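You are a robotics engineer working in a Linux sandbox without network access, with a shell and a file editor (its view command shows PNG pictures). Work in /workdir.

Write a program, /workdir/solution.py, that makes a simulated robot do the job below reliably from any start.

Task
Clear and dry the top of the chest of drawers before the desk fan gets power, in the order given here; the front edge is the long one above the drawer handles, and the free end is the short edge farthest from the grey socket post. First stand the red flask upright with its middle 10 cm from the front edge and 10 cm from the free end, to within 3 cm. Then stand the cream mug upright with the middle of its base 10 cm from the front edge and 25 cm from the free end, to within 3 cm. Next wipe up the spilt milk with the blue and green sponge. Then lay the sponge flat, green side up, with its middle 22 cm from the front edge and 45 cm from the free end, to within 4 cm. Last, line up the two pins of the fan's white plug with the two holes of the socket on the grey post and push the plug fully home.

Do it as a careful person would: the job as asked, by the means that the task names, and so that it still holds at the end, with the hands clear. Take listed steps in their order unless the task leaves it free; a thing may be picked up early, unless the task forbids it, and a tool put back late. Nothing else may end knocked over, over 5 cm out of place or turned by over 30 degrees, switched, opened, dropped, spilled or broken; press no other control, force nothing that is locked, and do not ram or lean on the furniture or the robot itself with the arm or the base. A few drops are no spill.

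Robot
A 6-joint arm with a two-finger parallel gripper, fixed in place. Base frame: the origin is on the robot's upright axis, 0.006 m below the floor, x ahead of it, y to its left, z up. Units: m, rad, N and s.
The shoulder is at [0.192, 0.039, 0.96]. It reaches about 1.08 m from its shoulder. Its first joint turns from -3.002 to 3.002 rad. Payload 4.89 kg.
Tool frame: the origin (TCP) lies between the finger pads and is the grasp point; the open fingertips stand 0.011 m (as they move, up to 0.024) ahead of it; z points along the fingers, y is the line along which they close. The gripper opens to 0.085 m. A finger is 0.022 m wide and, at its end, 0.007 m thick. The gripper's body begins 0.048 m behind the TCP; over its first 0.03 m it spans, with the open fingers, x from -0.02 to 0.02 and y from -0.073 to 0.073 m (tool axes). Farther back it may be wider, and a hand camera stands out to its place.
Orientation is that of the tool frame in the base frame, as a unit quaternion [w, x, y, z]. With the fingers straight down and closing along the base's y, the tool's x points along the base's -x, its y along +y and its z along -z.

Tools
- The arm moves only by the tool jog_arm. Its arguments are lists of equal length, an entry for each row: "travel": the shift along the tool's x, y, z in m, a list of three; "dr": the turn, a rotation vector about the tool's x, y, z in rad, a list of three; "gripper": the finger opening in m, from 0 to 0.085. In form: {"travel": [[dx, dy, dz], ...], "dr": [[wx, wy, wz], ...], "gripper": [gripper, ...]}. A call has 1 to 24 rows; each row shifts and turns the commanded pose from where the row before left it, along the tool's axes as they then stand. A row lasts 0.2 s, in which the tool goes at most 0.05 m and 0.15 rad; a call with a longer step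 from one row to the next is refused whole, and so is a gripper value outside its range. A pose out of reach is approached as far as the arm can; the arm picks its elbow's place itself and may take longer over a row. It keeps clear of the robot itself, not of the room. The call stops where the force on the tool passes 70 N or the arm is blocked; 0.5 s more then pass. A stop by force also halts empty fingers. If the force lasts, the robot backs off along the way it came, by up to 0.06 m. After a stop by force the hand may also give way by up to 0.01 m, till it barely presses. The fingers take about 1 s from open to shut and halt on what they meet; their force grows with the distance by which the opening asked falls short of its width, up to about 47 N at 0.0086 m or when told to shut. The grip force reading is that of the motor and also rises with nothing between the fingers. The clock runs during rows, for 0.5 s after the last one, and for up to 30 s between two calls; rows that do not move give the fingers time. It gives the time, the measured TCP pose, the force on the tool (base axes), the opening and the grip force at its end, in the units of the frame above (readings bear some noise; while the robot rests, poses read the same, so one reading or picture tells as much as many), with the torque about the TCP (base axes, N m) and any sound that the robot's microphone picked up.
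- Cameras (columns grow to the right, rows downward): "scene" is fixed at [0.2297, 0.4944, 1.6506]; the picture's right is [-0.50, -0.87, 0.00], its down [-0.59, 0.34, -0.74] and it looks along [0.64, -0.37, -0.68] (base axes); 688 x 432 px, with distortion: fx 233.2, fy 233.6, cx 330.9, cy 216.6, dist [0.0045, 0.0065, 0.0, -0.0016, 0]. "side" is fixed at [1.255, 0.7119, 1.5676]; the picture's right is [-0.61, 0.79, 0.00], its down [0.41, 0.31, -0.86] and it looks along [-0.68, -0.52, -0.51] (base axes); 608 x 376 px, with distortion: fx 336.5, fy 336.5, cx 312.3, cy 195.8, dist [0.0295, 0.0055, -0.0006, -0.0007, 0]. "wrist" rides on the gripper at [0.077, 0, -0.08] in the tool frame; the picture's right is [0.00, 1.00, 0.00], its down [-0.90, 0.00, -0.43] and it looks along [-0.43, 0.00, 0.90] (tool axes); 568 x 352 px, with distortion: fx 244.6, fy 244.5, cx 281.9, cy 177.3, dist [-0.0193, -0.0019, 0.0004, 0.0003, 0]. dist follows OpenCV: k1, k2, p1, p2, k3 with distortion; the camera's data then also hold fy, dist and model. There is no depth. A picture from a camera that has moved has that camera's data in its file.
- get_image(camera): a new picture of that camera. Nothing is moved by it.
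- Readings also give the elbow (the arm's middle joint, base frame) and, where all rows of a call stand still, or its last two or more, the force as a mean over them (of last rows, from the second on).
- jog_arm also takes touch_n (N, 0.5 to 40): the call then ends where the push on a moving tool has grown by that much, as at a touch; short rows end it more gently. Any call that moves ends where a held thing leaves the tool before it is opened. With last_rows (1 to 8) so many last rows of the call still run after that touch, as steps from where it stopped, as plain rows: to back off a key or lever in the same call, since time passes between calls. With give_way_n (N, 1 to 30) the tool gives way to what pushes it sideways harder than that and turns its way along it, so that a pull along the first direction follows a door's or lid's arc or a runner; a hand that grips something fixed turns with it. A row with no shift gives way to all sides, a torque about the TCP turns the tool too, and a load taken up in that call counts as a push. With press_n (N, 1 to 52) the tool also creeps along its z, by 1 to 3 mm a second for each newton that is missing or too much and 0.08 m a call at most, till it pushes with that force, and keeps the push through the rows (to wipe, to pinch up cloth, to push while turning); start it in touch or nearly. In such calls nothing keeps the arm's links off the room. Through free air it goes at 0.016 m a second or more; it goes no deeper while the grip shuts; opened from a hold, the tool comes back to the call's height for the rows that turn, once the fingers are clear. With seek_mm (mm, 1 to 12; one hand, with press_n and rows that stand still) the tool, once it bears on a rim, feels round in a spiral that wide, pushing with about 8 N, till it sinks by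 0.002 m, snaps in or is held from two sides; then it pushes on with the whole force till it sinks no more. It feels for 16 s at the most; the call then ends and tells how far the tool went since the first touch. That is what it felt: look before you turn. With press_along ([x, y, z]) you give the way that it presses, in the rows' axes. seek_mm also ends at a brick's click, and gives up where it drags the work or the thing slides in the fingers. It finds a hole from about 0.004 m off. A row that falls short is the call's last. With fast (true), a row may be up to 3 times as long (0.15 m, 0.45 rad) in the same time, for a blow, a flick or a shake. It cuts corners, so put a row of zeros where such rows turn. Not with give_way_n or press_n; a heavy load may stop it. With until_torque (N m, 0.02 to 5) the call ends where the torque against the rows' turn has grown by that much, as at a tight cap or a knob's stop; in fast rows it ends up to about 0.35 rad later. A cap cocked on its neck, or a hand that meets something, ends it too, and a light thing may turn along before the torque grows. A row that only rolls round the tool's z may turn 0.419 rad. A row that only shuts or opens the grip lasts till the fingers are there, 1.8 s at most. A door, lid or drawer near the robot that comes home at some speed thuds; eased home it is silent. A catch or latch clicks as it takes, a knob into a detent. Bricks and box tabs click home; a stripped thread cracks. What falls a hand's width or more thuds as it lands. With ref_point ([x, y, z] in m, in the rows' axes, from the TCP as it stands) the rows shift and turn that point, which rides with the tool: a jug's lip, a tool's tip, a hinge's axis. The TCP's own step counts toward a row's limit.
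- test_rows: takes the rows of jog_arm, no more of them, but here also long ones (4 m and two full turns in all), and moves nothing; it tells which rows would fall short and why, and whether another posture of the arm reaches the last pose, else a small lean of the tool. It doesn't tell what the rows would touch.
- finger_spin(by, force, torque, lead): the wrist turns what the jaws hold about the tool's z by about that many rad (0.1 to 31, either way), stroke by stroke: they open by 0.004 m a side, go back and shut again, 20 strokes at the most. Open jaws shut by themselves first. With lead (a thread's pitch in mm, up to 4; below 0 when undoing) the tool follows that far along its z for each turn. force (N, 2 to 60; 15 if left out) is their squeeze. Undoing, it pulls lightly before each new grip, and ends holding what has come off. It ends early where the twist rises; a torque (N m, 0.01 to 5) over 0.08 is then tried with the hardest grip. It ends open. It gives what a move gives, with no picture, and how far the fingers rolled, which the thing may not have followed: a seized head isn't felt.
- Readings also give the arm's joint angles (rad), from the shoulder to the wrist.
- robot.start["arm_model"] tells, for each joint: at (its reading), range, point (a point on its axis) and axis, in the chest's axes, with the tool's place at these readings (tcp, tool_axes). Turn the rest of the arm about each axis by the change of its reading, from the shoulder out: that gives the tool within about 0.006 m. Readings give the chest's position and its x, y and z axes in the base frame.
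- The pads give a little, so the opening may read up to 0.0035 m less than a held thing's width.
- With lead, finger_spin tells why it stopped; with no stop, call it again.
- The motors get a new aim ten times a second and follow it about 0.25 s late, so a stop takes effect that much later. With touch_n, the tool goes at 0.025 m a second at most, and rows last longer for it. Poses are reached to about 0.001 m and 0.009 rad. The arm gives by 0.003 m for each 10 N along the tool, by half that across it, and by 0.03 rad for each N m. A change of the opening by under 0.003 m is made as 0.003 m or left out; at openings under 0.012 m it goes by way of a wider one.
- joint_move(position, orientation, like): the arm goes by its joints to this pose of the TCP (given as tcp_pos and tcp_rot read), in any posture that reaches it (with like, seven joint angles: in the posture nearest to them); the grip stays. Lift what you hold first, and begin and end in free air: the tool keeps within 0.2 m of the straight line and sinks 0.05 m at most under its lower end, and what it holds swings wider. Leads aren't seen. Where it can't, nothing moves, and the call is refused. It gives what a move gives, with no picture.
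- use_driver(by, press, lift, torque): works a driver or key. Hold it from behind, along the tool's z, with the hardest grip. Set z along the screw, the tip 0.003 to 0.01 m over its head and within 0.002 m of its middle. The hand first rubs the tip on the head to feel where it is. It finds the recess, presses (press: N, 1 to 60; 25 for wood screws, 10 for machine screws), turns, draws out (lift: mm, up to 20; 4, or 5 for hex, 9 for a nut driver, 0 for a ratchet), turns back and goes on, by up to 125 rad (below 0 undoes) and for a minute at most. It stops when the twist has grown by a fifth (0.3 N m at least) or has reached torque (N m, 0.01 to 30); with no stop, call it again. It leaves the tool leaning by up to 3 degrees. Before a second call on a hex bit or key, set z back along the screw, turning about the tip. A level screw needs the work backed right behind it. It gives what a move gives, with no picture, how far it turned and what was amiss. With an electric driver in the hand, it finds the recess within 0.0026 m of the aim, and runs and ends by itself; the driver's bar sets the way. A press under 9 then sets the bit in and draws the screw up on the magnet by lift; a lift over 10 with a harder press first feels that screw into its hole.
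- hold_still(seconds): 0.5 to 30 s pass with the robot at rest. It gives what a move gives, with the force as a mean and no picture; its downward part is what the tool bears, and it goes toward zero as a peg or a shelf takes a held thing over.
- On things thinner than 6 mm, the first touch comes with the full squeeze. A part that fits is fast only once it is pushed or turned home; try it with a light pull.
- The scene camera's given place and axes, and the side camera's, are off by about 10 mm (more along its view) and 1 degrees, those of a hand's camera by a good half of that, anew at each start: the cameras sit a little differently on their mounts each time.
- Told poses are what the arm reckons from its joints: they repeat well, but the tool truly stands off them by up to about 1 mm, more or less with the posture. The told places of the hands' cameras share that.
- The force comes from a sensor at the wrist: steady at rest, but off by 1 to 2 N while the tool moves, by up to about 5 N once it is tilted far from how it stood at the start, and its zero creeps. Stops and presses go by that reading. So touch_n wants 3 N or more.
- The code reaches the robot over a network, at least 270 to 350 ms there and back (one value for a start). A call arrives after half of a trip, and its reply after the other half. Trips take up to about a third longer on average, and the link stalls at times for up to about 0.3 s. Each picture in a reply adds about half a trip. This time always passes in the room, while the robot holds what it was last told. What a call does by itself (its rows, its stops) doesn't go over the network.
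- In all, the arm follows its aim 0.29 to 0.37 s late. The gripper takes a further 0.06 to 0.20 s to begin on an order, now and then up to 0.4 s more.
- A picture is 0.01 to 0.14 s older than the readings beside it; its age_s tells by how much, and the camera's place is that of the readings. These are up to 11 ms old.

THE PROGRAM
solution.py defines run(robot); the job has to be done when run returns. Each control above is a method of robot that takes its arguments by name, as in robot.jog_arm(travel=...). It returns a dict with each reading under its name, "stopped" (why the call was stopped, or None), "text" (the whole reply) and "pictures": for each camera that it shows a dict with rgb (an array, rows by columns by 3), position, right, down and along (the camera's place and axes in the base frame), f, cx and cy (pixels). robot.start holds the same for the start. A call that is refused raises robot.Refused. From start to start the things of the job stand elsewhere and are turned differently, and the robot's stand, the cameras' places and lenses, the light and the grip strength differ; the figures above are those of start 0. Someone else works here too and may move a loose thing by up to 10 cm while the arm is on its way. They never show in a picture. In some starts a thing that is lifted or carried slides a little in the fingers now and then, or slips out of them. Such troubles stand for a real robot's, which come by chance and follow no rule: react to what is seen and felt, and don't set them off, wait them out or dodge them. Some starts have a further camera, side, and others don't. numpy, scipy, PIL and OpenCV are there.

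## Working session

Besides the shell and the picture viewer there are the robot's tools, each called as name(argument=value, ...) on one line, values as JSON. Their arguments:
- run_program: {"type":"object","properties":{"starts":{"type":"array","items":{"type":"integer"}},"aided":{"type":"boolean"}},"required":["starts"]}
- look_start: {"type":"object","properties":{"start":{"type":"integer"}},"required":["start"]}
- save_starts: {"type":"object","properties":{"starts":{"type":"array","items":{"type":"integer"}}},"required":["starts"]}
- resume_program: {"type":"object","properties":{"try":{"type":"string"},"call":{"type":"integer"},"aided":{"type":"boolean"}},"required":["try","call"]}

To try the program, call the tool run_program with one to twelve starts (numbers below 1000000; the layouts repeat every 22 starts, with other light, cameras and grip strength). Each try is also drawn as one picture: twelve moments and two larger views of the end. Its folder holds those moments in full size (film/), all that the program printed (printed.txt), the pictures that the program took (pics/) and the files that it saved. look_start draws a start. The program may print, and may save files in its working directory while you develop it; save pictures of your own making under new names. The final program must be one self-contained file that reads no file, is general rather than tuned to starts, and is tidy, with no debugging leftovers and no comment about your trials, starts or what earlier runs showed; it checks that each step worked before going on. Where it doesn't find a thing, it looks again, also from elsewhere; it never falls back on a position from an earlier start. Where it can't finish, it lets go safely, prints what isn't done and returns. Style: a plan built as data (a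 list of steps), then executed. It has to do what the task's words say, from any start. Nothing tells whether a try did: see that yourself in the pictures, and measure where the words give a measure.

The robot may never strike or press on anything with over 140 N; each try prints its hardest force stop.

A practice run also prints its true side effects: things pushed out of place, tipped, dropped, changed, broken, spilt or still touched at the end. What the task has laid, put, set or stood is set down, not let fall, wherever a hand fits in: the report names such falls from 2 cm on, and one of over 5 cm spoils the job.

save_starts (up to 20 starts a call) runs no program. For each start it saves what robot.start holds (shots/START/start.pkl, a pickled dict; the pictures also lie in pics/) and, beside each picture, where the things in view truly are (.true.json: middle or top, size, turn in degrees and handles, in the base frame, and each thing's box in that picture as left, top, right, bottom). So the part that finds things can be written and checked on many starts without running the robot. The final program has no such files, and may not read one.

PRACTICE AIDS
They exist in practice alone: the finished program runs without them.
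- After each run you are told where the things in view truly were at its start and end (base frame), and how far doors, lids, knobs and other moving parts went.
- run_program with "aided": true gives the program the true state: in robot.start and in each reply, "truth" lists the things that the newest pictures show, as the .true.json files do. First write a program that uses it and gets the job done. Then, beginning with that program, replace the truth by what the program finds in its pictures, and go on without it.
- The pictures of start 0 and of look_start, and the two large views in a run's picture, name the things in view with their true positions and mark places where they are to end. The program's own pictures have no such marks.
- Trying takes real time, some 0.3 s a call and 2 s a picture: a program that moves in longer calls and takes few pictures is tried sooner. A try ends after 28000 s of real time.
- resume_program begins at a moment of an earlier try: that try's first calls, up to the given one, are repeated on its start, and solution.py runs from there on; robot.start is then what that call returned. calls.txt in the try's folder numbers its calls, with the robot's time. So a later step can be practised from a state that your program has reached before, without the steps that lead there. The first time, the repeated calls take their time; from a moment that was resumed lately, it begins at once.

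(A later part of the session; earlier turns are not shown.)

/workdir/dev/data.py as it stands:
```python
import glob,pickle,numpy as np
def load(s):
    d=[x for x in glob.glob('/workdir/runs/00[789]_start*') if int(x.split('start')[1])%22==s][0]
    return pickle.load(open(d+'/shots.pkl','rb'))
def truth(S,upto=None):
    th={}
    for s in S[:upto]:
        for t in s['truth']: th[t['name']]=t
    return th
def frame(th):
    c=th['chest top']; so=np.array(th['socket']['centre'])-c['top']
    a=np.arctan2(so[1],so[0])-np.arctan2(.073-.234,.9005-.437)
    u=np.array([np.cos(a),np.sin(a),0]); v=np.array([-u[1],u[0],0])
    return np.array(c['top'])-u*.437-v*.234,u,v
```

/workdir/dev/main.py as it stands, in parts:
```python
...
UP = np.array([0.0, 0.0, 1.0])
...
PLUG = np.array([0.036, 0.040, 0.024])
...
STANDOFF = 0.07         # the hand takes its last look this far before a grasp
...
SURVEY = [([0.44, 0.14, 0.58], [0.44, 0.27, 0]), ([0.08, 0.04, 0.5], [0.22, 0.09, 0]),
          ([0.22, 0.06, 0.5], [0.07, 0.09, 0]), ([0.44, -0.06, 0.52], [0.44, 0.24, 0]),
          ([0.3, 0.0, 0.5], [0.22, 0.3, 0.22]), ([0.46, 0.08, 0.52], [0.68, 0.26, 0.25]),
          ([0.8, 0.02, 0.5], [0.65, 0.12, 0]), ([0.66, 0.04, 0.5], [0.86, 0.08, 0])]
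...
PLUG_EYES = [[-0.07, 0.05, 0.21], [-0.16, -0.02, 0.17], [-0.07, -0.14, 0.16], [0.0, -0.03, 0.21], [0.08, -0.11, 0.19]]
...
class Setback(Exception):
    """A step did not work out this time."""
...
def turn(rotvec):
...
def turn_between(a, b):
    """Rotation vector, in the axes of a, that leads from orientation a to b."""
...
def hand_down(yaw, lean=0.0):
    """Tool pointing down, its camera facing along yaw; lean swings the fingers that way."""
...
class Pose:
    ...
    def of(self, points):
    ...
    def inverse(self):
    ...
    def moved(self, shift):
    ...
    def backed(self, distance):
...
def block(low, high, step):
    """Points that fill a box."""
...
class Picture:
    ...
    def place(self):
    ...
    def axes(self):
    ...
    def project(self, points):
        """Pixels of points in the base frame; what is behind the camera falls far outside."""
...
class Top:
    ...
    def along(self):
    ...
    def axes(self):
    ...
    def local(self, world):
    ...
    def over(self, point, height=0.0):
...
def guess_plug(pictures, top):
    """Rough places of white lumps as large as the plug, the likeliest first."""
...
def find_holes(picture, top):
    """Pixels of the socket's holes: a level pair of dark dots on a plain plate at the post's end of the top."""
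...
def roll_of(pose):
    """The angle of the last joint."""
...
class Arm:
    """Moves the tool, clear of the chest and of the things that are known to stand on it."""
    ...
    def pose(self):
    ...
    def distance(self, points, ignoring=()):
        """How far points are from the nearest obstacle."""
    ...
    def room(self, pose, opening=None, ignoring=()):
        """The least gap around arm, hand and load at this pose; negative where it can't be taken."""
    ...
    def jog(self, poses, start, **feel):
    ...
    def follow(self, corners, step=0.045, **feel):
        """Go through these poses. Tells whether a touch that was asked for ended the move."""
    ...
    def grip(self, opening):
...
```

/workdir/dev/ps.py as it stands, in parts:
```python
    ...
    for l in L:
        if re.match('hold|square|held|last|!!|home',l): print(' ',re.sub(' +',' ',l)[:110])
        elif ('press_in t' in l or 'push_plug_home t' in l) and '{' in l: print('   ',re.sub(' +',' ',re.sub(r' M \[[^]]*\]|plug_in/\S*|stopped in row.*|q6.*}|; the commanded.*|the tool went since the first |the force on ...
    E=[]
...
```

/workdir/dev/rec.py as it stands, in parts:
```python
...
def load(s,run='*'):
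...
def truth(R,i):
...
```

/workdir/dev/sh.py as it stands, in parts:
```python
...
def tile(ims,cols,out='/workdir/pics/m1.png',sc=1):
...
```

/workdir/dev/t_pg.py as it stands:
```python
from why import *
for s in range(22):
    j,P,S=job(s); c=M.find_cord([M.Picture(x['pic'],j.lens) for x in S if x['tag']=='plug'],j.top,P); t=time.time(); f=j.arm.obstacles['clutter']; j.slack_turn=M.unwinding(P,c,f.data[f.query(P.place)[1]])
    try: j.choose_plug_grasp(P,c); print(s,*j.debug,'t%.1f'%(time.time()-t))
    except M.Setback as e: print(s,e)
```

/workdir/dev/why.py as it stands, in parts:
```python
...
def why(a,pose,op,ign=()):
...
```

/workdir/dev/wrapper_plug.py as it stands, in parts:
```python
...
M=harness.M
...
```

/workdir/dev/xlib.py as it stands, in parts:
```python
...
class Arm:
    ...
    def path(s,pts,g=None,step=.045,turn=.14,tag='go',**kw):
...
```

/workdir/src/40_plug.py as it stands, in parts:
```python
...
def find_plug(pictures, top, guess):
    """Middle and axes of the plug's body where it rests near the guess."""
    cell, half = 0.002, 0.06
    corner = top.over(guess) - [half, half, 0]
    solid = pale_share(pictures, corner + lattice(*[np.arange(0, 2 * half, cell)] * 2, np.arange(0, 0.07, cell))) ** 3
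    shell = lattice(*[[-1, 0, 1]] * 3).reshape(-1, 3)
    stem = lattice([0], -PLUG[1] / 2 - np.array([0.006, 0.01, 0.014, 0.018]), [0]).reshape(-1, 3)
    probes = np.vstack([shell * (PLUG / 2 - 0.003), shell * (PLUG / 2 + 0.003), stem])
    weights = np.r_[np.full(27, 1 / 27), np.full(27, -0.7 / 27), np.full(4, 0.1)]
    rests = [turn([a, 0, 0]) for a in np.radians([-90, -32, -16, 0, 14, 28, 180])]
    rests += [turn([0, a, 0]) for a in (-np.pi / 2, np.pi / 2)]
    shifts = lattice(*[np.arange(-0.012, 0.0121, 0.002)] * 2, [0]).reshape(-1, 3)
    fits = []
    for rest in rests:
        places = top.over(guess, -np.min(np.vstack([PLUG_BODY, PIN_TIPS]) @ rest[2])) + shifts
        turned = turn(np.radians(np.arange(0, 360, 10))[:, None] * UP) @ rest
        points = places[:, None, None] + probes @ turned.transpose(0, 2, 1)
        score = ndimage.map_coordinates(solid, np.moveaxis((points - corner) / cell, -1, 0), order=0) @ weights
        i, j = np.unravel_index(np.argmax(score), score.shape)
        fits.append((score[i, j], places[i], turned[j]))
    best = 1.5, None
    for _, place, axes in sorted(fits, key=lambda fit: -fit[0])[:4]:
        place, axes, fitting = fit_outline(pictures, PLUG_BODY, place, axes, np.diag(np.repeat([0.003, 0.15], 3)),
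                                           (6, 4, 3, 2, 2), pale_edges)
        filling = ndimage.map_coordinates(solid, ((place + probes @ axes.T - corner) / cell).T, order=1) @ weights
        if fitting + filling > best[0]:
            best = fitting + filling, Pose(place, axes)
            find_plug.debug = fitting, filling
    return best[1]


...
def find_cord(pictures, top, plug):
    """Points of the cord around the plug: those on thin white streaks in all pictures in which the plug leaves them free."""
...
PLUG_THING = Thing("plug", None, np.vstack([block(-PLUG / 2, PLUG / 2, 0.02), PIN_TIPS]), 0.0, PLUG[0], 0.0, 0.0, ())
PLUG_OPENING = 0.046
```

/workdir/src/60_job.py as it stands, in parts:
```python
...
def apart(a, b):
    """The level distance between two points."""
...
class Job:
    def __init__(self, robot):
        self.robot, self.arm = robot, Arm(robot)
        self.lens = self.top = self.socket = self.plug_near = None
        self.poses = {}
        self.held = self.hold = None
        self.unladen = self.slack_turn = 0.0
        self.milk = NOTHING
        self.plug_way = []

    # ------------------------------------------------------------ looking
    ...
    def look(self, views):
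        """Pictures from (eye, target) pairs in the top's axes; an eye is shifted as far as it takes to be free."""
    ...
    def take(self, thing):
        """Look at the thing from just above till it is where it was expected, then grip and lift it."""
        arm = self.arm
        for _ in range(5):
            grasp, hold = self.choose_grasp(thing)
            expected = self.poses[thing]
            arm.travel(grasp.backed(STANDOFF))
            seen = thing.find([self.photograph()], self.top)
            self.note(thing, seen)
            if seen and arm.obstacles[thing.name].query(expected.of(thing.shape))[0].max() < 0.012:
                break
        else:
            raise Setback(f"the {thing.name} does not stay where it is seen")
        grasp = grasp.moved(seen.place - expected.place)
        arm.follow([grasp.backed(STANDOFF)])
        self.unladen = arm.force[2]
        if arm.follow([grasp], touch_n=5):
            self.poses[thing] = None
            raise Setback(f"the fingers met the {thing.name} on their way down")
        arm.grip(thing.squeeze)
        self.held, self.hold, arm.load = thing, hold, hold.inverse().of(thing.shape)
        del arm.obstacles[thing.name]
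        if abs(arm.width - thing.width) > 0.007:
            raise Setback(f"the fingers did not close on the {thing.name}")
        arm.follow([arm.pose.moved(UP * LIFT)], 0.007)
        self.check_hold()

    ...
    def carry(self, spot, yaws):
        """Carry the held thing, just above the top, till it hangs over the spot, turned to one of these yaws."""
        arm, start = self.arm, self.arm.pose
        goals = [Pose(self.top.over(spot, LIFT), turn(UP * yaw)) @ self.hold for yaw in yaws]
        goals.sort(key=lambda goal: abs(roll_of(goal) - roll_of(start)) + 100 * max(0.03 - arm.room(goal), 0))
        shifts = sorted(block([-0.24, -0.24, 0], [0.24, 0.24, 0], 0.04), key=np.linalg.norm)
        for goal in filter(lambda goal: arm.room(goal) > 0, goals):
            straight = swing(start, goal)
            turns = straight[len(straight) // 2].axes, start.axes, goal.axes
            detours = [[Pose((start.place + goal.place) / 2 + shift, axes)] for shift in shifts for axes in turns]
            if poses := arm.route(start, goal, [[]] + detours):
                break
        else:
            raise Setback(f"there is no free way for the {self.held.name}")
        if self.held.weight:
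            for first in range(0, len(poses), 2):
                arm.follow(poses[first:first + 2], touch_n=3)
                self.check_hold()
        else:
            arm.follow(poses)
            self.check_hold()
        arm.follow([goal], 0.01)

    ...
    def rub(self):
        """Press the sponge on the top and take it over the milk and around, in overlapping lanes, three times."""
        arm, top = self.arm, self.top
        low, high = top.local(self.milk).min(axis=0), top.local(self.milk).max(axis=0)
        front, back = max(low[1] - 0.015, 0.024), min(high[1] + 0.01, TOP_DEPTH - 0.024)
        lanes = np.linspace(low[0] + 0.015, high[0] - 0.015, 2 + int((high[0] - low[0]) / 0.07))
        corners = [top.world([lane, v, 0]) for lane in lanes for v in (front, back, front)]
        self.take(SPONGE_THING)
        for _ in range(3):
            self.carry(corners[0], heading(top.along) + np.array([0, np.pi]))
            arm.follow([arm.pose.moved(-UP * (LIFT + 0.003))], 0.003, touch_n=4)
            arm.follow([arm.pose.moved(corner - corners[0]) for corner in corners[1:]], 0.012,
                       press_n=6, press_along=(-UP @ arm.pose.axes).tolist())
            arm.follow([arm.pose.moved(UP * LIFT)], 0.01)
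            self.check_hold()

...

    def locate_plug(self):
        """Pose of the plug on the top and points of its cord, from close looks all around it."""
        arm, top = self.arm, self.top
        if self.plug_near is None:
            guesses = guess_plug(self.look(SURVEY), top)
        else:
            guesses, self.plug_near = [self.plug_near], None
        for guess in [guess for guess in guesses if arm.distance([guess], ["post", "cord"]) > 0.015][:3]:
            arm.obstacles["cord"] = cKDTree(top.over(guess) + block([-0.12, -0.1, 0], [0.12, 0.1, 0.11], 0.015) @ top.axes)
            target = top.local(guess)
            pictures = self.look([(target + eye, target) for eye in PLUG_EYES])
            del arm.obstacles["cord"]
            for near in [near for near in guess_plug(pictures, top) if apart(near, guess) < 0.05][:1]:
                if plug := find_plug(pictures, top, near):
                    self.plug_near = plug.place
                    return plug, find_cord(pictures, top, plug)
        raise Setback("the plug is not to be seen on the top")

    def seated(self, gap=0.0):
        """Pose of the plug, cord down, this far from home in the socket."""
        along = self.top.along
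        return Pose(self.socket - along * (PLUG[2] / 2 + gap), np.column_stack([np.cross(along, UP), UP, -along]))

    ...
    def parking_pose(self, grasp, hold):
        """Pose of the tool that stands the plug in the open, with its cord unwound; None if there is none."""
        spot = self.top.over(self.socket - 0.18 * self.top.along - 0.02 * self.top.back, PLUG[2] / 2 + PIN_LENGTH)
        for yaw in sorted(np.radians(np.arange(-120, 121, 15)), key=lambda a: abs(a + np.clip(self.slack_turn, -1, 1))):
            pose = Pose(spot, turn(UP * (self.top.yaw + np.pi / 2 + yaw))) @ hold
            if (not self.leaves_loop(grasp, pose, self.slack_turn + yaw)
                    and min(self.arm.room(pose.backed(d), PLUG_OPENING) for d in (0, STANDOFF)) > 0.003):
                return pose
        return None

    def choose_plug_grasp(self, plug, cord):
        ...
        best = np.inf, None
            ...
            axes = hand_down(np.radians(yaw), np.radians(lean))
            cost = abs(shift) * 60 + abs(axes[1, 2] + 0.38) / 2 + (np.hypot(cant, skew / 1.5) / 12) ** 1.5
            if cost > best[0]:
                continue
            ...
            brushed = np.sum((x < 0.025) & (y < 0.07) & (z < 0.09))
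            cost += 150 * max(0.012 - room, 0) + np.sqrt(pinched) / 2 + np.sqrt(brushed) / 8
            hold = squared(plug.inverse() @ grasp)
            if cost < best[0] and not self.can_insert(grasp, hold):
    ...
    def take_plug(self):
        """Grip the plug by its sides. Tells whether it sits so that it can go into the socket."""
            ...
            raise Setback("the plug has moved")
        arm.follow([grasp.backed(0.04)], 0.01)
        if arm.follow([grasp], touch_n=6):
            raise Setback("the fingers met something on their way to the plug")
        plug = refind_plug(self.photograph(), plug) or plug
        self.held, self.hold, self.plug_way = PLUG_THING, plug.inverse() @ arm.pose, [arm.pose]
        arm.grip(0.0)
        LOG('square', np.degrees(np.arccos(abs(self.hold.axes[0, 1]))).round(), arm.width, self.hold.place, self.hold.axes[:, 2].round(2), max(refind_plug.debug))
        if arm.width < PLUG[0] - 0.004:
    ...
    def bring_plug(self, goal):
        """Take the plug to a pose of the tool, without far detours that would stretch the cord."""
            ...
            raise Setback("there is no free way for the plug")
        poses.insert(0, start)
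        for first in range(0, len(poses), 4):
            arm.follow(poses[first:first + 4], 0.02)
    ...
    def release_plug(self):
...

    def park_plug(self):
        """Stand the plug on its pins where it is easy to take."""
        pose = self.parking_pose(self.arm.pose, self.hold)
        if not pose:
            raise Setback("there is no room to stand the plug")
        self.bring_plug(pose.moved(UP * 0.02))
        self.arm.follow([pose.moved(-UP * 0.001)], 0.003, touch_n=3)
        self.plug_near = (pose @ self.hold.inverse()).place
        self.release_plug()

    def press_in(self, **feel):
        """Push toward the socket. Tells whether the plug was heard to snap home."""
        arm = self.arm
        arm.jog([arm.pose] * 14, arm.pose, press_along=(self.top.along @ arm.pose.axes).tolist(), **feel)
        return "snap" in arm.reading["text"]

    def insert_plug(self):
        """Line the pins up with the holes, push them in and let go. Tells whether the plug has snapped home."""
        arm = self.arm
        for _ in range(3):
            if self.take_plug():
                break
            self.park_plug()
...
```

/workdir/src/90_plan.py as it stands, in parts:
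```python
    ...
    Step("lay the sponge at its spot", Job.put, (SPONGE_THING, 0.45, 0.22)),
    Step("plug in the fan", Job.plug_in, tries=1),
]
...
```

```bash
cd /workdir/dev && cat > t_x.py <<'E'
from rec import *
ims=[]
for s,i in ((1,-2),(14,-2),(7,-2),(19,29),(13,None),(12,None)):
    R=load(s); fp=[c for c in R['calls'] if c[0]=='find_plug']; top=R['top']
    if i is None: i=fp[1][1][-1]+2
    ims.append(R['shots'][i]['pic']['rgb'][40:300,130:440]); t=truth(R,i%len(R['shots']))['desk fan plug']
    print(s,len(fp),top.local(np.array(t['centre'])),t['tilt'],fp[-1][2] and (top.local(fp[-1][2].place),fp[-1][2].axes[2].round(2)))
    if s in (14,7):
        ps=[R['pic'](k) for k in range(-5,0)]; print([R['shots'][k]['tag'][-20:] for k in (-6,-5,-1)],[top.local(g) for g in M.guess_plug(ps,top)], R['arm'].distance([np.array(t['centre'])],['post','cord']))
tile(ims,6,sc=.9)
E
python3 t_x.py
```

```text
1 2 [0.708 0.046 0.018] 35 (array([0.712, 0.042, 0.027]), array([ 0.03,  0.56, -0.83]))
14 1 [0.775 0.038 0.02 ] 45 (array([0.844, 0.055, 0.031]), array([0.03, 0.  , 1.  ]))
['park_plug/bring_plug', 'lug/locate_plug/look', 'lug/locate_plug/look'] [array([0.78 , 0.044, 0.031])] [0.137]
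7 1 [0.774 0.018 0.019] 7 (array([0.821, 0.118, 0.029]), array([0.  , 0.05, 1.  ]))
['park_plug/bring_plug', 'lug/locate_plug/look', 'lug/locate_plug/look'] [array([0.768, 0.028, 0.031]), array([ 0.532, -0.04 ,  0.022])] [0.15]
19 1 [0.816 0.092 0.024] 19 (array([0.817, 0.096, 0.033]), array([-0.01,  0.  ,  1.  ]))
13 3 [0.731 0.065 0.018] 32 (array([0.731, 0.068, 0.028]), array([-0.01,  0.54,  0.84]))
12 2 [0.718 0.057 0.021] 44 (array([0.724, 0.056, 0.029]), array([-0.46,  0.5 ,  0.74]))
```

View /workdir/pics/m1.png

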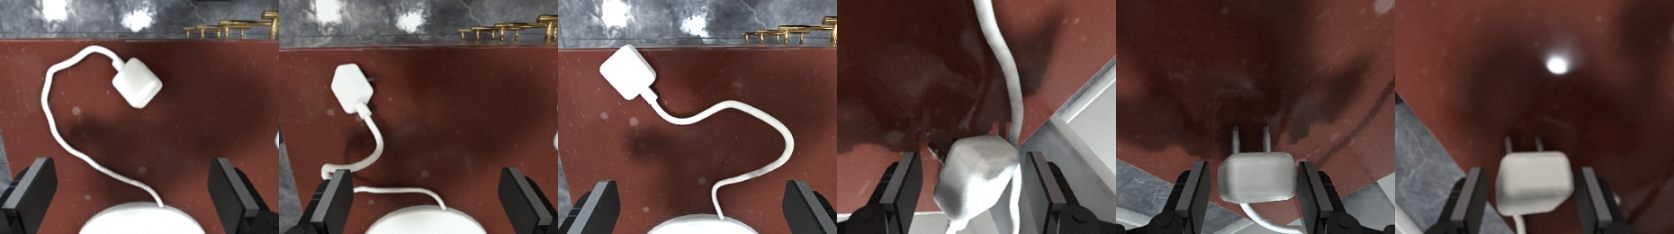

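```bash
cd /workdir/dev && for s in 7 13; do grep -A1 '^square' ../runs/019_start$s/log.txt | grep -o ' g 0[.0-9]*' | tr '\n' ' '; done; echo; cat > t_x.py <<'E'
from rec import *
from why import why
R=load(19); top=R['top']; P=[c for c in R['calls'] if c[0]=='find_plug'][0][2]; C=[c for c in R['calls'] if c[0]=='find_cord'][0][2]
q=P.inverse().of(C)
for y in (-.04,-.02,0,.02,.04):
    m=(abs(q[:,1]-y)<.005)&(abs(q[:,0])>.015)&(abs(q[:,0])<.06); print(y,m.sum(),m.any() and (q[m].min(0)[[0,2]],q[m].max(0)[[0,2]]))
c=top.local(R['obst']['clutter']); m=(c[:,1]<.15)&(c[:,0]>.6); print(m.sum(),m.any() and (c[m].min(0),c[m].max(0)))
for cant in (0,-8,-16): print(*['%d>%s'%(l,why(R['arm'],P@M.Pose(np.zeros(3),M.hand_down(-np.pi/2,np.radians(l))@M.turn([np.radians(cant),0,0])).backed(.016+d),.046)) for l in (10,20,30) for d in (0,.07)])
E
python3 t_x.py
```

```text
 g 0.0384  g 0.0384  g 0.036  g 0.036 
-0.04 99 (array([0.018, 0.007]), array([0.044, 0.05 ]))
-0.02 107 (array([ 0.028, -0.005]), array([0.045, 0.025]))
0 68 (array([ 0.025, -0.013]), array([0.038, 0.01 ]))
0.02 0 False
0.04 9 (array([ 0.015, -0.021]), array([ 0.019, -0.008]))
0 False
10>0.000:clut:arm0 10>-0.017:clut:arm0 20>-0.016:clut:arm1 20>-0.049:clut:arm1 30>-0.039:clut:arm0 30>-0.050:clut:arm1
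10>-0.003:clut:arm0 10>-0.028:clut:arm0 20>-0.017:clut:arm0 20>-0.049:clut:arm0 30>-0.047:clut:arm0 30>-0.050:clut:arm2
10>0.016:clut:arm0 10>-0.019:clut:arm0 20>-0.015:clut:arm0 20>-0.043:clut:arm0 30>-0.052:clut:arm0 30>-0.052:clut:arm1
```

```bash
cd /workdir/dev && grep -A14 '^square' ../runs/019_start7/log.txt | grep -o ' t[0-9]* \| g 0[.0-9]* [0-9]*' | tr '\n' ' '; python3 rec.py 7 3 .8 29 30 32
```

```text
 t217   g 0.0384 45  t220   g 0.0384 45  t223   g 0.0384 44  t225   g 0.0528 0  t227   g 0.0532 0  t229   g 0.0853 0  t231   g 0.0853 0  t234   g 0.0853 0  t238   g 0.0853 0 
```

View /workdir/pics/m1.png

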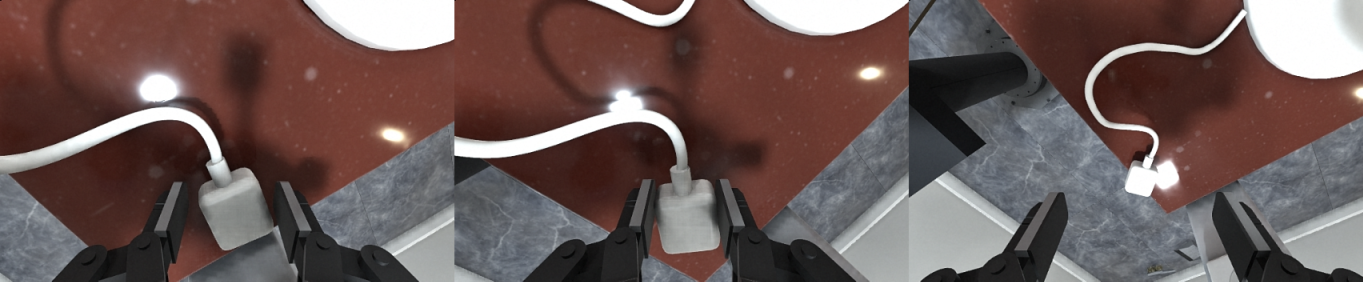

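```bash
cd /workdir && python3 - <<'E'
def sub(s,a,b):
    assert s.count(a)==1,(s.count(a),a); return s.replace(a,b)
p='src/40_plug.py'; s=open(p).read()
s=sub(s,'''    rests = [turn([a, 0, 0]) for a in np.radians([-90, -32, -16, 0, 14, 28, 180])]
    rests += [turn([0, a, 0]) for a in (-np.pi / 2, np.pi / 2)]
''','''    tilts = [*itertools.product((-32, -16, 0, 16, 32), (0, 30, -30)), (0, 60), (0, -60), (0, 90), (-90, 0), (180, 0)]
    rests = [turn([pitch, 0, 0]) @ turn([0, roll, 0]) for pitch, roll in np.radians(tilts)]
''')
s=sub(s,"np.arange(-0.012, 0.0121, 0.002)","np.arange(-0.015, 0.0151, 0.0025)")
s=sub(s,"key=lambda fit: -fit[0])[:4]","key=lambda fit: -fit[0])[:6]")
s=sub(s,'''            best = fitting + filling, Pose(place, axes)
''','''            pins_up = axes[2, 2] < 0 and place[2] - top.height > PLUG[2] / 2 + 0.008
            best = fitting + filling, Pose(place, axes * [-1, 1, -1] if pins_up else axes)
''')
s=sub(s,'''where it rests near the guess."""''','''where it rests near the guess.

    The body looks the same from both faces; where it is held off the top, its pins are under it.
    """''')
open(p,'w').write(s)
p='src/60_job.py'; s=open(p).read()
a=s.index('    def locate_plug('); b=s.index('    def seated(')
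s=s[:a]+'''    def look_around_plug(self, guess):
        """Close pictures from all sides of a place; the hand keeps above where the cord may arch."""
        arm, top = self.arm, self.top
        arm.obstacles["cord"] = cKDTree(top.over(guess) + block([-0.12, -0.1, 0], [0.12, 0.1, 0.11], 0.015) @ top.axes)
        target = top.local(guess)
        try:
            return self.look([(target + eye, target) for eye in PLUG_EYES])
        finally:
            del arm.obstacles["cord"]

    def plug_guesses(self):
        """Where to look for the plug: where it was left, then at white lumps anywhere on the top."""
        if self.plug_near is not None:
            yield self.plug_near
        guesses = guess_plug(self.look(SURVEY), self.top)
        yield from [guess for guess in guesses if self.arm.distance([guess], ["post", "cord"]) > 0.015][:3]

    def locate_plug(self):
        """Pose of the plug on the top and points of its cord."""
        for guess in self.plug_guesses():
            for _ in range(2):
                pictures = self.look_around_plug(guess)
                nearby = [near for near in guess_plug(pictures, self.top) if apart(near, guess) < 0.12]
                if not nearby:
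                    break
                if apart(nearby[0], guess) < 0.04 and (plug := find_plug(pictures, self.top, nearby[0])):
                    self.plug_near = plug.place
                    return plug, find_cord(pictures, self.top, plug)
                guess = nearby[0]
        raise Setback("the plug is not to be seen on the top")

'''+s[b:]
s=sub(s,"self.socket - 0.18 * self.top.along - 0.02 * self.top.back","self.socket - 0.21 * self.top.along")
s=sub(s,"(np.hypot(cant, skew / 1.5) / 12) ** 1.5","(np.hypot(cant, skew / 1.2) / 12) ** 2")
s=sub(s,"cost += 150 * max(0.012 - room, 0) + np.sqrt(pinched) / 2 + np.sqrt(brushed) / 8\n","""cost += 100 * max(0.01 - room, 0) + min(np.sqrt(pinched) / 2, 3) + np.sqrt(brushed) / 8
            cost += sum(np.linalg.norm(turn_between(grasp.axes, tried)) < 0.25 for tried in self.plug_grasps)
""")
s=sub(s,"        self.plug_way = []\n","        self.plug_way, self.plug_grasps = [], []\n")
s=sub(s,"""        arm.follow([grasp.backed(0.04)], 0.01)
""","""        self.plug_grasps.append(grasp.axes)
        arm.follow([grasp.backed(0.04)], 0.01)
""")
s=sub(s,"""        self.held, self.hold, self.plug_way = PLUG_THING, plug.inverse() @ arm.pose, [arm.pose]
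        arm.grip(0.0)
""","""        if abs(plug.axes[:, 0] @ arm.pose.axes[:, 1]) < 0.85:
            raise Setback("the plug has tipped over between the fingers")
        self.held, self.hold = PLUG_THING, plug.inverse() @ arm.pose
        self.plug_way = [arm.pose, arm.pose.backed(0.015).moved(UP * 0.008)]
        arm.grip(0.0)
        arm.follow(self.plug_way[1:], 0.006)
""")
s=sub(s,"""        arm = self.arm
        start = arm.pose.backed(0.015).moved(UP * 0.008)
""","""        arm, start = self.arm, self.arm.pose
""")
s=sub(s,"        poses.insert(0, start)\n","")
a=s.index('    def park_plug('); b=s.index('    def press_in(')
s=s[:a]+'''    def park_plug(self):
        """Stand the plug on its pins where it is easier to take.

        The cord springs back, so it is bent farther than that and eased again before the fingers open.
        """
        arm, grasp = self.arm, self.plug_way[0]
        farthest = self.parking_pose(grasp, self.hold)
        if not farthest:
            raise Setback("there is no room to stand the plug")
        self.bring_plug(farthest.moved(UP * 0.02))
        plug = farthest @ self.hold.inverse()
        for share in (0.4, 0.3, 0.2, 0.1, 0):
            back = turn(UP * share * (roll_of(farthest) - roll_of(grasp)))
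            self.plug_near = plug.place + share * (grasp.place - plug.place) * [1, 1, 0]
            eased = Pose(self.plug_near, back @ plug.axes) @ self.hold
            if min(arm.room(eased.backed(d), PLUG_OPENING) for d in (0, STANDOFF)) > 0.01:
                break
        self.bring_plug(eased.moved(UP * 0.015))
        arm.follow([eased.moved(-UP * 0.001)], 0.003, touch_n=3)
        self.release_plug()

'''+s[b:]
s=sub(s,"""        for _ in range(3):
            if self.take_plug():""","""        for _ in range(4):
            if self.take_plug():""")
open(p,'w').write(s)
p='src/90_plan.py'; s=open(p).read(); s=sub(s,"Job.plug_in, tries=1","Job.plug_in, tries=5"); open(p,'w').write(s)
p='dev/ps.py'; s=open(p).read(); s=s.replace("'hold|square|held|last|!!|home'","'hold|square|!!|   > find_plug'"); open(p,'w').write(s)
E
cat > dev/ed.py <<'E'
def edit(name,*pairs):
    import glob
    p=glob.glob('/workdir/src/%s*'%name)[0]; s=open(p).read()
    for q in pairs:
        if len(q)==2:
            assert s.count(q[0])==1,(s.count(q[0]),q[0]); s=s.replace(*q)
        else:
            a=s.index(q[0]); b=s.index(q[1],a); s=s[:a]+q[2]+s[b:]
    open(p,'w').write(s)
    import os; os.system('cd /workdir && sh dev/build.sh')
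E
sh dev/build.sh; cp dev/wrapper.py solution.py; cat solution.py; cd dev; python3 t_pg.py | grep -v ' 0.02 '; cat > t_x.py <<'E'
from rec import *
import time
for s in (1,14,7):
    R=load(s); top=R['top']; ps=[R['pic'](k) for k in range(-5,0)]; t0=time.time(); P=M.find_plug(ps,top,M.guess_plug(ps,top)[0]); t=truth(R,999)['desk fan plug']
    print(s,((P.of([0,0,-.0095])-t['centre'])*1000).round(1),t['tilt'],P.axes[2].round(2),np.round(M.find_plug.debug,2),round(time.time()-t0,1))
E
python3 t_x.py
```

```text
import sys; sys.path.insert(0,'/workdir/dev')
import harness
def run(robot): harness.run(robot)
1 2.67 277 0.9 | 90 0 0 0 -0.008 0.027 0 0 q6 0.4 park t3.6
2 0.67 -79 0.15 | 90 -10 0 0 -0.008 0.009 0 0 q6 0.6  t1.7
3 1.48 -104 0.15 | 90 -50 0 0 0.008 0.016 0 42 q6 0.1  t1.4
4 0.13 107 0.375 | -90 40 0 0 0 0.024 0 0 q6 0.4  t1.1
6 0.55 161 0.15 | -90 10 -8 0 0 0.038 0 0 q6 1.9  t1.4
7 1.34 -64 0.175 | 90 -10 0 0 -0.008 0.002 0 0 q6 0.9  t1.8
8 2.35 229 1.0 | -90 10 8 0 -0.008 0.04 7 0 q6 2.9  t1.5
9 1.68 -97 0.15 | 90 -40 0 0 0 0.015 0 153 q6 0.1  t1.7
10 6.22 25 0.2 | 90 -60 -16 -20 0 0.007 0 0 q6 2.5 park t4.1
12 2.58 229 1.0 | 90 -10 0 0 -0.008 0.044 0 0 q6 0.2 park t2.9
13 2.41 210 1.0 | -90 10 -8 10 -0.008 0.006 0 14 q6 2.9  t1.7
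14 2.62 -38 0.375 | 90 10 0 0 0 0.007 0 0 q6 1.0 park t2.5
15 1.34 -7 0.175 | -90 10 8 0 0 0.002 0 0 q6 -1.6  t2.0
16 0.68 -98 0.15 | 90 -50 0 -10 0 0.024 0 0 q6 0.3  t1.1
19 5.91 205 0.975 | -90 0 -8 0 0 0.017 52 5 q6 1.9 park t4.8
1 [-1.3  0.5  1.1] 35 [-0.03  0.56  0.83] [0.96 1.15] 0.5
14 [0.  0.6 1. ] 45 [ 0.5  -0.5   0.71] [0.86 1.09] 0.5
7 [ 0.5 -0.3  1.4] 7 [0.02 0.12 0.99] [0.91 1.09] 0.5
```

run_program(starts=[1,14,19,7], aided=true)

```text
start 1: the program ran to its end; ended at 517 s after 239 calls; force stops 0; side effects: none; picture: runs/020_start1/film.png
truly, at the start (base frame, m): vacuum flask middle [0.628, 0.11, 1.04], turned -61.0 degrees; chest top top [0.619, -0.129, 0.914], turned -95.0 degrees; mug middle [0.607, -0.178, 0.961], turned 175.0 degrees; sponge middle [0.629, -0.02, 0.93]; desk fan plug middle [0.423, -0.431, 0.934], turned -178.0 degrees; socket middle [0.419, -0.577, 1.044], turned 175.0 degrees; desk fan vanes middle [0.71, -0.388, 1.179], turned to -0.0 degrees (shut 0.0, open 180.0)
truly, at the end (base frame, m): vacuum flask middle [0.508, 0.222, 1.04], turned -61.0 degrees; chest top top [0.619, -0.129, 0.914], turned -95.0 degrees; mug middle [0.48, 0.065, 0.961], turned -154.0 degrees; sponge middle [0.6, -0.138, 0.93]; desk fan plug middle [0.42, -0.563, 1.044], turned 175.0 degrees; socket middle [0.419, -0.577, 1.044], turned 175.0 degrees; desk fan cord middle [0.497, -0.484, 0.943]; desk fan middle [0.67, -0.399, 1.113], turned 105.0 degrees; desk fan vanes middle [0.71, -0.388, 1.179], turned to -0.0 degrees (shut 0.0, open 180.0); desk fan speed dial middle [0.738, -0.38, 0.961], turned to 0.0 degrees (shut 0.0, open 120.0)
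truly, parts that move: desk fan vanes turns from 0 (shut) to 180 (open) degrees: -0 at the start, -0 to -0 on the way, -0 at the end; spray bottle trigger turns from 0 (shut) to 20 (open) degrees: -0 at the start, -0 to -0 on the way, -0 at the end; desk fan speed dial turns from 0 (shut) to 120 (open) degrees: 0 at the start, 0 to 0 on the way, 0 at the end; top chest drawer slides from 0 (shut) to 381 (open) mm: -0 at the start, -0 to -0 on the way, -0 at the end; second chest drawer slides from 0 (shut) to 381 (open) mm: 0 at the start, 0 to 0 on the way, 0 at the end
All done.

start 14: the program ran to its end; ended at 517 s after 225 calls; force stops 0; side effects: none; picture: runs/020_start14/film.png
truly, at the start (base frame, m): vacuum flask middle [0.493, -0.025, 1.038], turned -116.0 degrees; chest top top [0.686, -0.087, 0.912], turned -90.0 degrees; mug middle [0.499, -0.275, 0.959], turned 180.0 degrees; sponge middle [0.667, 0.044, 0.928]; desk fan plug middle [0.501, -0.491, 0.933], turned 158.0 degrees; socket middle [0.523, -0.549, 1.042], turned 180.0 degrees; flask cup middle [0.493, -0.025, 1.144], turned -116.0 degrees; desk fan vanes middle [0.798, -0.337, 1.177], turned to -0.0 degrees (shut 0.0, open 180.0); desk fan cord middle [0.58, -0.414, 0.953]
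truly, at the end (base frame, m): vacuum flask middle [0.549, 0.256, 1.038], turned -86.0 degrees; chest top top [0.686, -0.087, 0.912], turned -90.0 degrees; mug middle [0.535, 0.093, 0.959], turned -140.0 degrees; sponge middle [0.667, -0.096, 0.928]; desk fan plug middle [0.483, -0.395, 0.93], turned 111.0 degrees; socket middle [0.523, -0.549, 1.042], turned 180.0 degrees; desk fan cord middle [0.571, -0.36, 0.948]; desk fan middle [0.759, -0.352, 1.111], turned 110.0 degrees; desk fan vanes middle [0.798, -0.337, 1.177], turned to -0.0 degrees (shut 0.0, open 180.0); desk fan speed dial middle [0.825, -0.328, 0.959], turned to 0.0 degrees (shut 0.0, open 120.0)
truly, parts that move: desk fan vanes turns from 0 (shut) to 180 (open) degrees: -0 at the start, -0 to -0 on the way, -0 at the end; spray bottle trigger turns from 0 (shut) to 20 (open) degrees: -0 at the start, -0 to -0 on the way, -0 at the end; desk fan speed dial turns from 0 (shut) to 120 (open) degrees: 0 at the start, 0 to 0 on the way, 0 at the end; top chest drawer slides from 0 (shut) to 381 (open) mm: -0 at the start, -0 to -0 on the way, -0 at the end; second chest drawer slides from 0 (shut) to 381 (open) mm: 0 at the start, 0 to 0 on the way, 0 at the end
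Setback in trying to plug in the fan: there is no room to take the plug
Setback in trying to plug in the fan: there is no room to take the plug
Setback in trying to plug in the fan: there is no room to take the plug
Setback in trying to plug in the fan: there is no room to take the plug
Setback in trying to plug in the fan: there is no room to take the plug
Not done: plug in the fan

start 19: the program ran to its end; ended at 483 s after 222 calls; force stops 0; side effects: none; picture: runs/020_start19/film.png
truly, at the start (base frame, m): vacuum flask middle [0.516, 0.079, 1.053], turned 56.0 degrees; chest top top [0.655, -0.149, 0.927], turned -97.0 degrees; mug middle [0.475, -0.312, 0.974], turned 173.0 degrees; sponge middle [0.783, -0.11, 0.943]; desk fan plug middle [0.47, -0.506, 0.948], turned -83.0 degrees; socket middle [0.44, -0.59, 1.057], turned 173.0 degrees
truly, at the end (base frame, m): vacuum flask middle [0.553, 0.206, 1.053], turned 87.0 degrees; chest top top [0.655, -0.149, 0.927], turned -97.0 degrees; mug middle [0.523, 0.05, 0.974], turned -157.0 degrees; sponge middle [0.635, -0.155, 0.943]; desk fan plug middle [0.442, -0.576, 1.057], turned 173.0 degrees; socket middle [0.44, -0.59, 1.057], turned 173.0 degrees; desk fan cord middle [0.531, -0.508, 0.957]; desk fan middle [0.697, -0.42, 1.126], turned 103.0 degrees; desk fan vanes middle [0.738, -0.41, 1.192], turned to -0.0 degrees (shut 0.0, open 180.0); desk fan speed dial middle [0.765, -0.404, 0.974], turned to 0.0 degrees (shut 0.0, open 120.0)
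truly, parts that move: spray bottle trigger turns from 0 (shut) to 20 (open) degrees: -0 at the start, -0 to -0 on the way, -0 at the end; desk fan vanes turns from 0 (shut) to 180 (open) degrees: -0 at the start, -0 to -0 on the way, -0 at the end; desk fan speed dial turns from 0 (shut) to 120 (open) degrees: 0 at the start, 0 to 0 on the way, 0 at the end; top chest drawer slides from 0 (shut) to 381 (open) mm: -0 at the start, -0 to -0 on the way, -0 at the end; second chest drawer slides from 0 (shut) to 381 (open) mm: 0 at the start, 0 to 0 on the way, 0 at the end
All done.

start 7: the program ran to its end; ended at 864 s after 402 calls; force stops 0; side effects: none; picture: runs/020_start7/film.png
truly, at the start (base frame, m): vacuum flask middle [0.657, 0.129, 1.05], turned -87.0 degrees; chest top top [0.71, -0.005, 0.923], turned -85.0 degrees; mug middle [0.569, -0.211, 0.971], turned -175.0 degrees; sponge middle [0.844, -0.006, 0.939]; desk fan plug middle [0.623, -0.395, 0.945], turned 174.0 degrees; socket middle [0.588, -0.48, 1.053], turned -175.0 degrees; flask cup middle [0.657, 0.129, 1.155], turned -87.0 degrees
truly, at the end (base frame, m): vacuum flask middle [0.545, 0.324, 1.05], turned -57.0 degrees; chest top top [0.71, -0.005, 0.923], turned -85.0 degrees; mug middle [0.545, 0.162, 0.971], turned -145.0 degrees; sponge middle [0.692, -0.016, 0.939]; desk fan plug middle [0.587, -0.466, 1.053], turned -175.0 degrees; socket middle [0.588, -0.48, 1.053], turned -175.0 degrees; desk fan vanes middle [0.844, -0.245, 1.188], turned to -0.0 degrees (shut 0.0, open 180.0); desk fan cord middle [0.601, -0.34, 0.971]; desk fan middle [0.806, -0.262, 1.123], turned 115.0 degrees
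truly, parts that move: desk fan vanes turns from 0 (shut) to 180 (open) degrees: -0 at the start, -0 to -0 on the way, -0 at the end; spray bottle trigger turns from 0 (shut) to 20 (open) degrees: -0 at the start, -0 to -0 on the way, -0 at the end; desk fan speed dial turns from 0 (shut) to 120 (open) degrees: 0 at the start, 0 to 0 on the way, 0 at the end; top chest drawer slides from 0 (shut) to 381 (open) mm: -0 at the start, -0 to -0 on the way, -0 at the end; second chest drawer slides from 0 (shut) to 381 (open) mm: 0 at the start, 0 to 0 on the way, 0 at the end
Setback in trying to plug in the fan: the pins did not find the holes
Setback in trying to plug in the fan: the plug has come out of the socket
Setback in trying to plug in the fan: the plug is not to be seen on the top
Setback in trying to plug in the fan: the plug is not to be seen on the top
Setback in trying to plug in the fan: the plug is not to be seen on the top
Not done: plug in the fan
```

```bash
cd /workdir/dev && python3 ps.py 1 14 19 7
```

```text
== 1
   > find_plug at [0.7601 0.069 0.0306] xyaw -83 nose -18.2 roll -0.4 zup 0.95
  hold 2.95 284 0.925 | 90 0 0 0 -0.008 0.026 0 5 q6 0.4 park [0.82 1.09]
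  square 4.0 0.036 [-0.0036 -0.0052 0.0188] [ 0.07 -0.04 -1. ] 0.83
   > find_plug at [0.713 0.0674 0.0272] xyaw 34 nose 35.1 roll -0.7 zup 0.82
  hold 0.02 139 0.225 | -90 20 0 0 0 0.04 0 0 q6 1.4 [0.95 1.16]
  square 0.0 0.036 [-0.0008 0.0079 0.018 ] [ 0. -0.36 -0.93] 0.96
    230 t493 [0.8525 0.0766 0.1395] F [ 1.6 4. -0.2] g 0.036 55 ['touch: [-0.0013, -0.0038, 0.0016]', '
    235 t510 [0.8621 0.0766 0.1377] F [-0.3 4.8 -0.7] g 0.036 54 ['touch: [-0.0016, -0.0132, -0.0003]', 'heard: snap', '
  !! All done.
  maxF 2.4 err [ 1.5 -0.3 -0.6] 1.6
== 14
   > find_plug at [0.8446 0.0548 0.0309] xyaw -111 nose -0.8 roll 0.4 zup 1.00
  hold 2.36 -43 0.15 | 90 20 0 0 0 0.012 0 0 q6 1.0 park [0.94 1.11]
  square 0.0 0.036 [-0.0006 -0.0058 0.0168] [ 0. 0.35 -0.94] 0.43
   > find_plug at [0.7413 0.0331 0.021 ] xyaw -159 nose -0.2 roll -70.7 zup 0.33
  !! Setback in trying to plug in the fan: there is no room to take the plug
   > find_plug at [0.7414 0.033 0.0208] xyaw -159 nose -0.3 roll -70.3 zup 0.34
  !! Setback in trying to plug in the fan: there is no room to take the plug
   > find_plug at [0.7413 0.0331 0.0209] xyaw -159 nose -0.2 roll -70.1 zup 0.34
  !! Setback in trying to plug in the fan: there is no room to take the plug
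   > find_plug at [0.7413 0.0331 0.0211] xyaw -159 nose -0.1 roll -70.4 zup 0.34
  !! Setback in trying to plug in the fan: there is no room to take the plug
   > find_plug at [0.7413 0.033 0.021 ] xyaw -158 nose 0.1 roll -70.3 zup 0.34
  !! Setback in trying to plug in the fan: there is no room to take the plug
  !! Not done: plug in the fan
  maxF 1.9 err
== 19
   > find_plug at [0.8173 0.0956 0.0323] xyaw 14 nose 0.9 roll -0.7 zup 1.00
  hold 5.2 206 0.9 | -90 0 -8 0 -0.008 0.016 13 5 q6 1.9 park [0.87 1.14]
  square 8.0 0.0374 [-0.0023 -0.0014 0.0186] [ 0.13 -0.13 -0.98] 0.99
   > find_plug at [0.7465 0.0694 0.0287] xyaw 66 nose 30.9 roll -0.1 zup 0.86
  hold 0.02 112 0.25 | -90 20 0 0 0 0.042 0 0 q6 1.0 [0.95 1.15]
  square 1.0 0.036 [-0.0006 0.0079 0.0181] [ 0. -0.35 -0.94] 0.9
    218 t476 [0.8633 0.0767 0.1371] F [ 2.1 -3.5 1.4] g 0.036 50 ['touch: [-0.0023, -0.0171, -0.0012]', 'heard: snap', '
  !! All done.
  maxF 3.2 err [ 0.  -1.5 -0.5] 1.0
== 7
   > find_plug at [0.821 0.1175 0.0291] xyaw -98 nose 1.3 roll -1.2 zup 1.00
  hold 2.14 -49 0.15 | 90 -10 -8 -10 -0.008 0.004 0 0 q6 0.9 [0.93 1.12]
  square 13.0 0.0379 [ 0.0015 -0.0056 0.016 ] [-0.16 -0.15 -0.98] 0.89
   > find_plug at [0.7791 0.079 0.0294] xyaw -119 nose -1.3 roll 0.7 zup 1.00
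  hold 0.46 -18 0.2 | 90 -20 -8 0 0 0.019 0 0 q6 1.0 [0.95 1.13]
  square 5.0 0.0379 [0.0007 0.0049 0.016 ] [-0.09 -0.32 -0.94] 0.92
   > find_plug at [0.7621 0.0499 0.0293] xyaw -134 nose 1.3 roll -0.1 zup 1.00
  hold 0.02 -15 0.175 | -90 20 0 0 0 0.04 0 0 q6 -1.9 [0.94 1.12]
  square 0.0 0.036 [0.0004 0.0062 0.0174] [ 0. -0.34 -0.94] 0.94
    257 t550 [0.8525 0.0759 0.1353] F [ 0. -0.3 -7.2] g 0.036 46 ['touch: [0.001, -0.0071, 0.0]', '
    262 t565 [0.8507 0.0747 0.1372] F [ 0.2 2. -3. ] g 0.036 46 ['touch: [-0.0008, -0.0021, 0.0011]', '
  !! Setback in trying to plug in the fan: the pins did not find the holes
   > find_plug at [0.7784 0.0452 0.029 ] xyaw -129 nose 9.6 roll 1.1 zup 0.99
  hold 0.02 -16 0.175 | 90 -20 0 0 0 0.041 0 0 q6 1.2 [0.94 1.12]
  square 1.0 0.036 [-0.0011 0.005 0.0175] [ 0.02 -0.32 -0.95] 0.76
    298 t644 [0.8628 0.0757 0.1338] F [-1.1 2.3 -2.5] g 0.036 46 ['touch: [0.0015, -0.014, 0.0006]', 'heard: snap', '
  !! Setback in trying to plug in the fan: the plug has come out of the socket
  !! Setback in trying to plug in the fan: the plug is not to be seen on the top
  !! Setback in trying to plug in the fan: the plug is not to be seen on the top
  !! Setback in trying to plug in the fan: the plug is not to be seen on the top
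  !! Not done: plug in the fan
  maxF 5.0 err [0.  1.2 0.1] 0.2
```

```bash
cd /workdir/dev && for s in 7 1; do grep -A2 '^home' ../runs/020_start$s/log.txt | head -7 | sed 's/plug_in[^ ]*//; s/  */ /g; s/q6 [^{]*{/{/; s/; the commanded.*//; s/the tool went since the first//' | cut -c1-210; done; cat > t_x.py <<'E'
from rec import *
R=load(7); i=[k for k,s in enumerate(R['shots']) if s['tag']=='plug_in'][0]; p=R['pic'](i); print(i,M.find_holes(p,R['top']),p.project(R['socket']))
E
python3 t_x.py
```

```text
home [0.8629 0.0754 0.1341]
256 t546 [0.8447 0.0754 0.1348] F [-0.7 0.9 -4. ] M [-0.44 -0.1 0.07] g 0.036 46 {'touch_n': 4} ["stopped in row 6: the force on the tool changed by as much as was asked
257 t550 [0.8525 0.0759 0.1353] F [ 0. -0.3 -7.2] M [-0.72 -0.07 -0.04] g 0.036 46 {'press_n': 45, 'seek_mm': 5} [' touch: [0.001, -0.0071, 0.0]', 'stopped in row 14: it sank and bears again, or is held from tw
--
home [0.8629 0.0754 0.1341]
261 t555 [0.8438 0.0758 0.1334] F [-0.6 0.1 -4.5] M [-0.43 -0.1 0.09] g 0.036 46 {'touch_n': 4} ["stopped in row 4: the force on the tool changed by as much as was asked
262 t565 [0.8507 0.0747 0.1372] F [ 0.2 2. -3. ] M [-0.63 -0.07 0.13] g 0.036 46 {'press_n': 45, 'seek_mm': 10} [' touch: [-0.0008, -0.0021, 0.0011]', 'stopped in row 14: it sank and bears again, or is held fro
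home [0.8626 0.0768 0.1378]
229 t483 [0.8484 0.0772 0.1378] F [1. 2. 0.] M [-0.11 0.14 -0.14] g 0.0365 55 {'touch_n': 4} ["stopped in row 8: the force on the tool changed by as much as was asked
230 t493 [0.8525 0.0766 0.1395] F [ 1.6 4. -0.2] M [-0.32 0.06 -0.11] g 0.036 55 {'press_n': 45, 'seek_mm': 5} [' touch: [-0.0013, -0.0038, 0.0016]', 'stopped in row 14: it sank and bears again, or is held from
--
home [0.8621 0.0768 0.1376]
234 t498 [0.8484 0.077 0.138 ] F [1. 0.7 0.4] M [-0.08 0.13 -0.12] g 0.036 55 {'touch_n': 4} ["stopped in row 7: the force on the tool changed by as much as was asked
235 t510 [0.8621 0.0766 0.1377] F [-0.3 4.8 -0.7] M [-0.29 0.2 -0.03] g 0.036 54 {'press_n': 45, 'seek_mm': 10} [' touch: [-0.0016, -0.0132, -0.0003]', 'heard: snap', 'stopped in row 14: it sank and bears again
103 [[160.    195.   ]
 [183.257 195.442]] [285.7   179.817]
```

```bash
cd /workdir/dev && cat > ../solution.py <<'E'
import sys; sys.path.insert(0,'/workdir/dev')
from rec import *
def run(robot):
    R=load(7,'020'); a=M.Arm(robot); top=R['top']; a.opening=0.0
    def rep(t): print(t,top.local(a.pose.place).round(4)*1000,(top.axes@a.force).round(1),(top.axes@a.reading['moment']).round(2),'snap' in a.reading['text'])
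    way=(top.along@a.pose.axes).tolist(); rep('s')
    for _ in range(2): a.jog([a.pose]*14,a.pose,press_n=52,press_along=way,give_way_n=2); rep('give')
E
```

```text
(no output)
```

resume_program(try="020_start7", call=257)

```text
start 7: the program ran to its end; ended at 558 s after 2 calls; force stops 0; side effects: fan plug is still touched; picture: runs/021_start7/film.png
truly, at the start (base frame, m): vacuum flask middle [0.657, 0.129, 1.05], turned -87.0 degrees; chest top top [0.71, -0.005, 0.923], turned -85.0 degrees; mug middle [0.569, -0.211, 0.971], turned -175.0 degrees; sponge middle [0.844, -0.006, 0.939]; desk fan plug middle [0.623, -0.395, 0.945], turned 174.0 degrees; socket middle [0.588, -0.48, 1.053], turned -175.0 degrees; flask cup middle [0.657, 0.129, 1.155], turned -87.0 degrees
truly, at the end (base frame, m): vacuum flask middle [0.545, 0.324, 1.05], turned -57.0 degrees; chest top top [0.71, -0.005, 0.923], turned -85.0 degrees; mug middle [0.545, 0.162, 0.971], turned -145.0 degrees; sponge middle [0.692, -0.016, 0.939]; desk fan plug middle [0.587, -0.467, 1.053], turned -175.0 degrees; socket middle [0.588, -0.48, 1.053], turned -175.0 degrees; desk fan cord middle [0.601, -0.34, 0.97]; desk fan middle [0.806, -0.262, 1.123], turned 115.0 degrees; desk fan vanes middle [0.844, -0.245, 1.188], turned to -0.0 degrees (shut 0.0, open 180.0); desk fan speed dial middle [0.87, -0.233, 0.97], turned to 0.0 degrees (shut 0.0, open 120.0)
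truly, parts that move: desk fan vanes turns from 0 (shut) to 180 (open) degrees: -0 at the start, -0 to -0 on the way, -0 at the end; spray bottle trigger turns from 0 (shut) to 20 (open) degrees: -0 at the start, -0 to -0 on the way, -0 at the end; desk fan speed dial turns from 0 (shut) to 120 (open) degrees: 0 at the start, 0 to 0 on the way, 0 at the end; top chest drawer slides from 0 (shut) to 381 (open) mm: -0 at the start, -0 to -0 on the way, -0 at the end; second chest drawer slides from 0 (shut) to 381 (open) mm: 0 at the start, 0 to 0 on the way, 0 at the end
s [852.6  75.8 135.6] [ 0.3 -0.  -7.2] [ 0.01 -0.72 -0.04] False
give [865.7  75.5 135.1] [-51.2  -2.3   0. ] [ 0.13 -0.25 -0.25] True
give [866.   75.6 135.2] [-51.5  -2.6   1.8] [ 0.29 -0.22 -0.21] False
```

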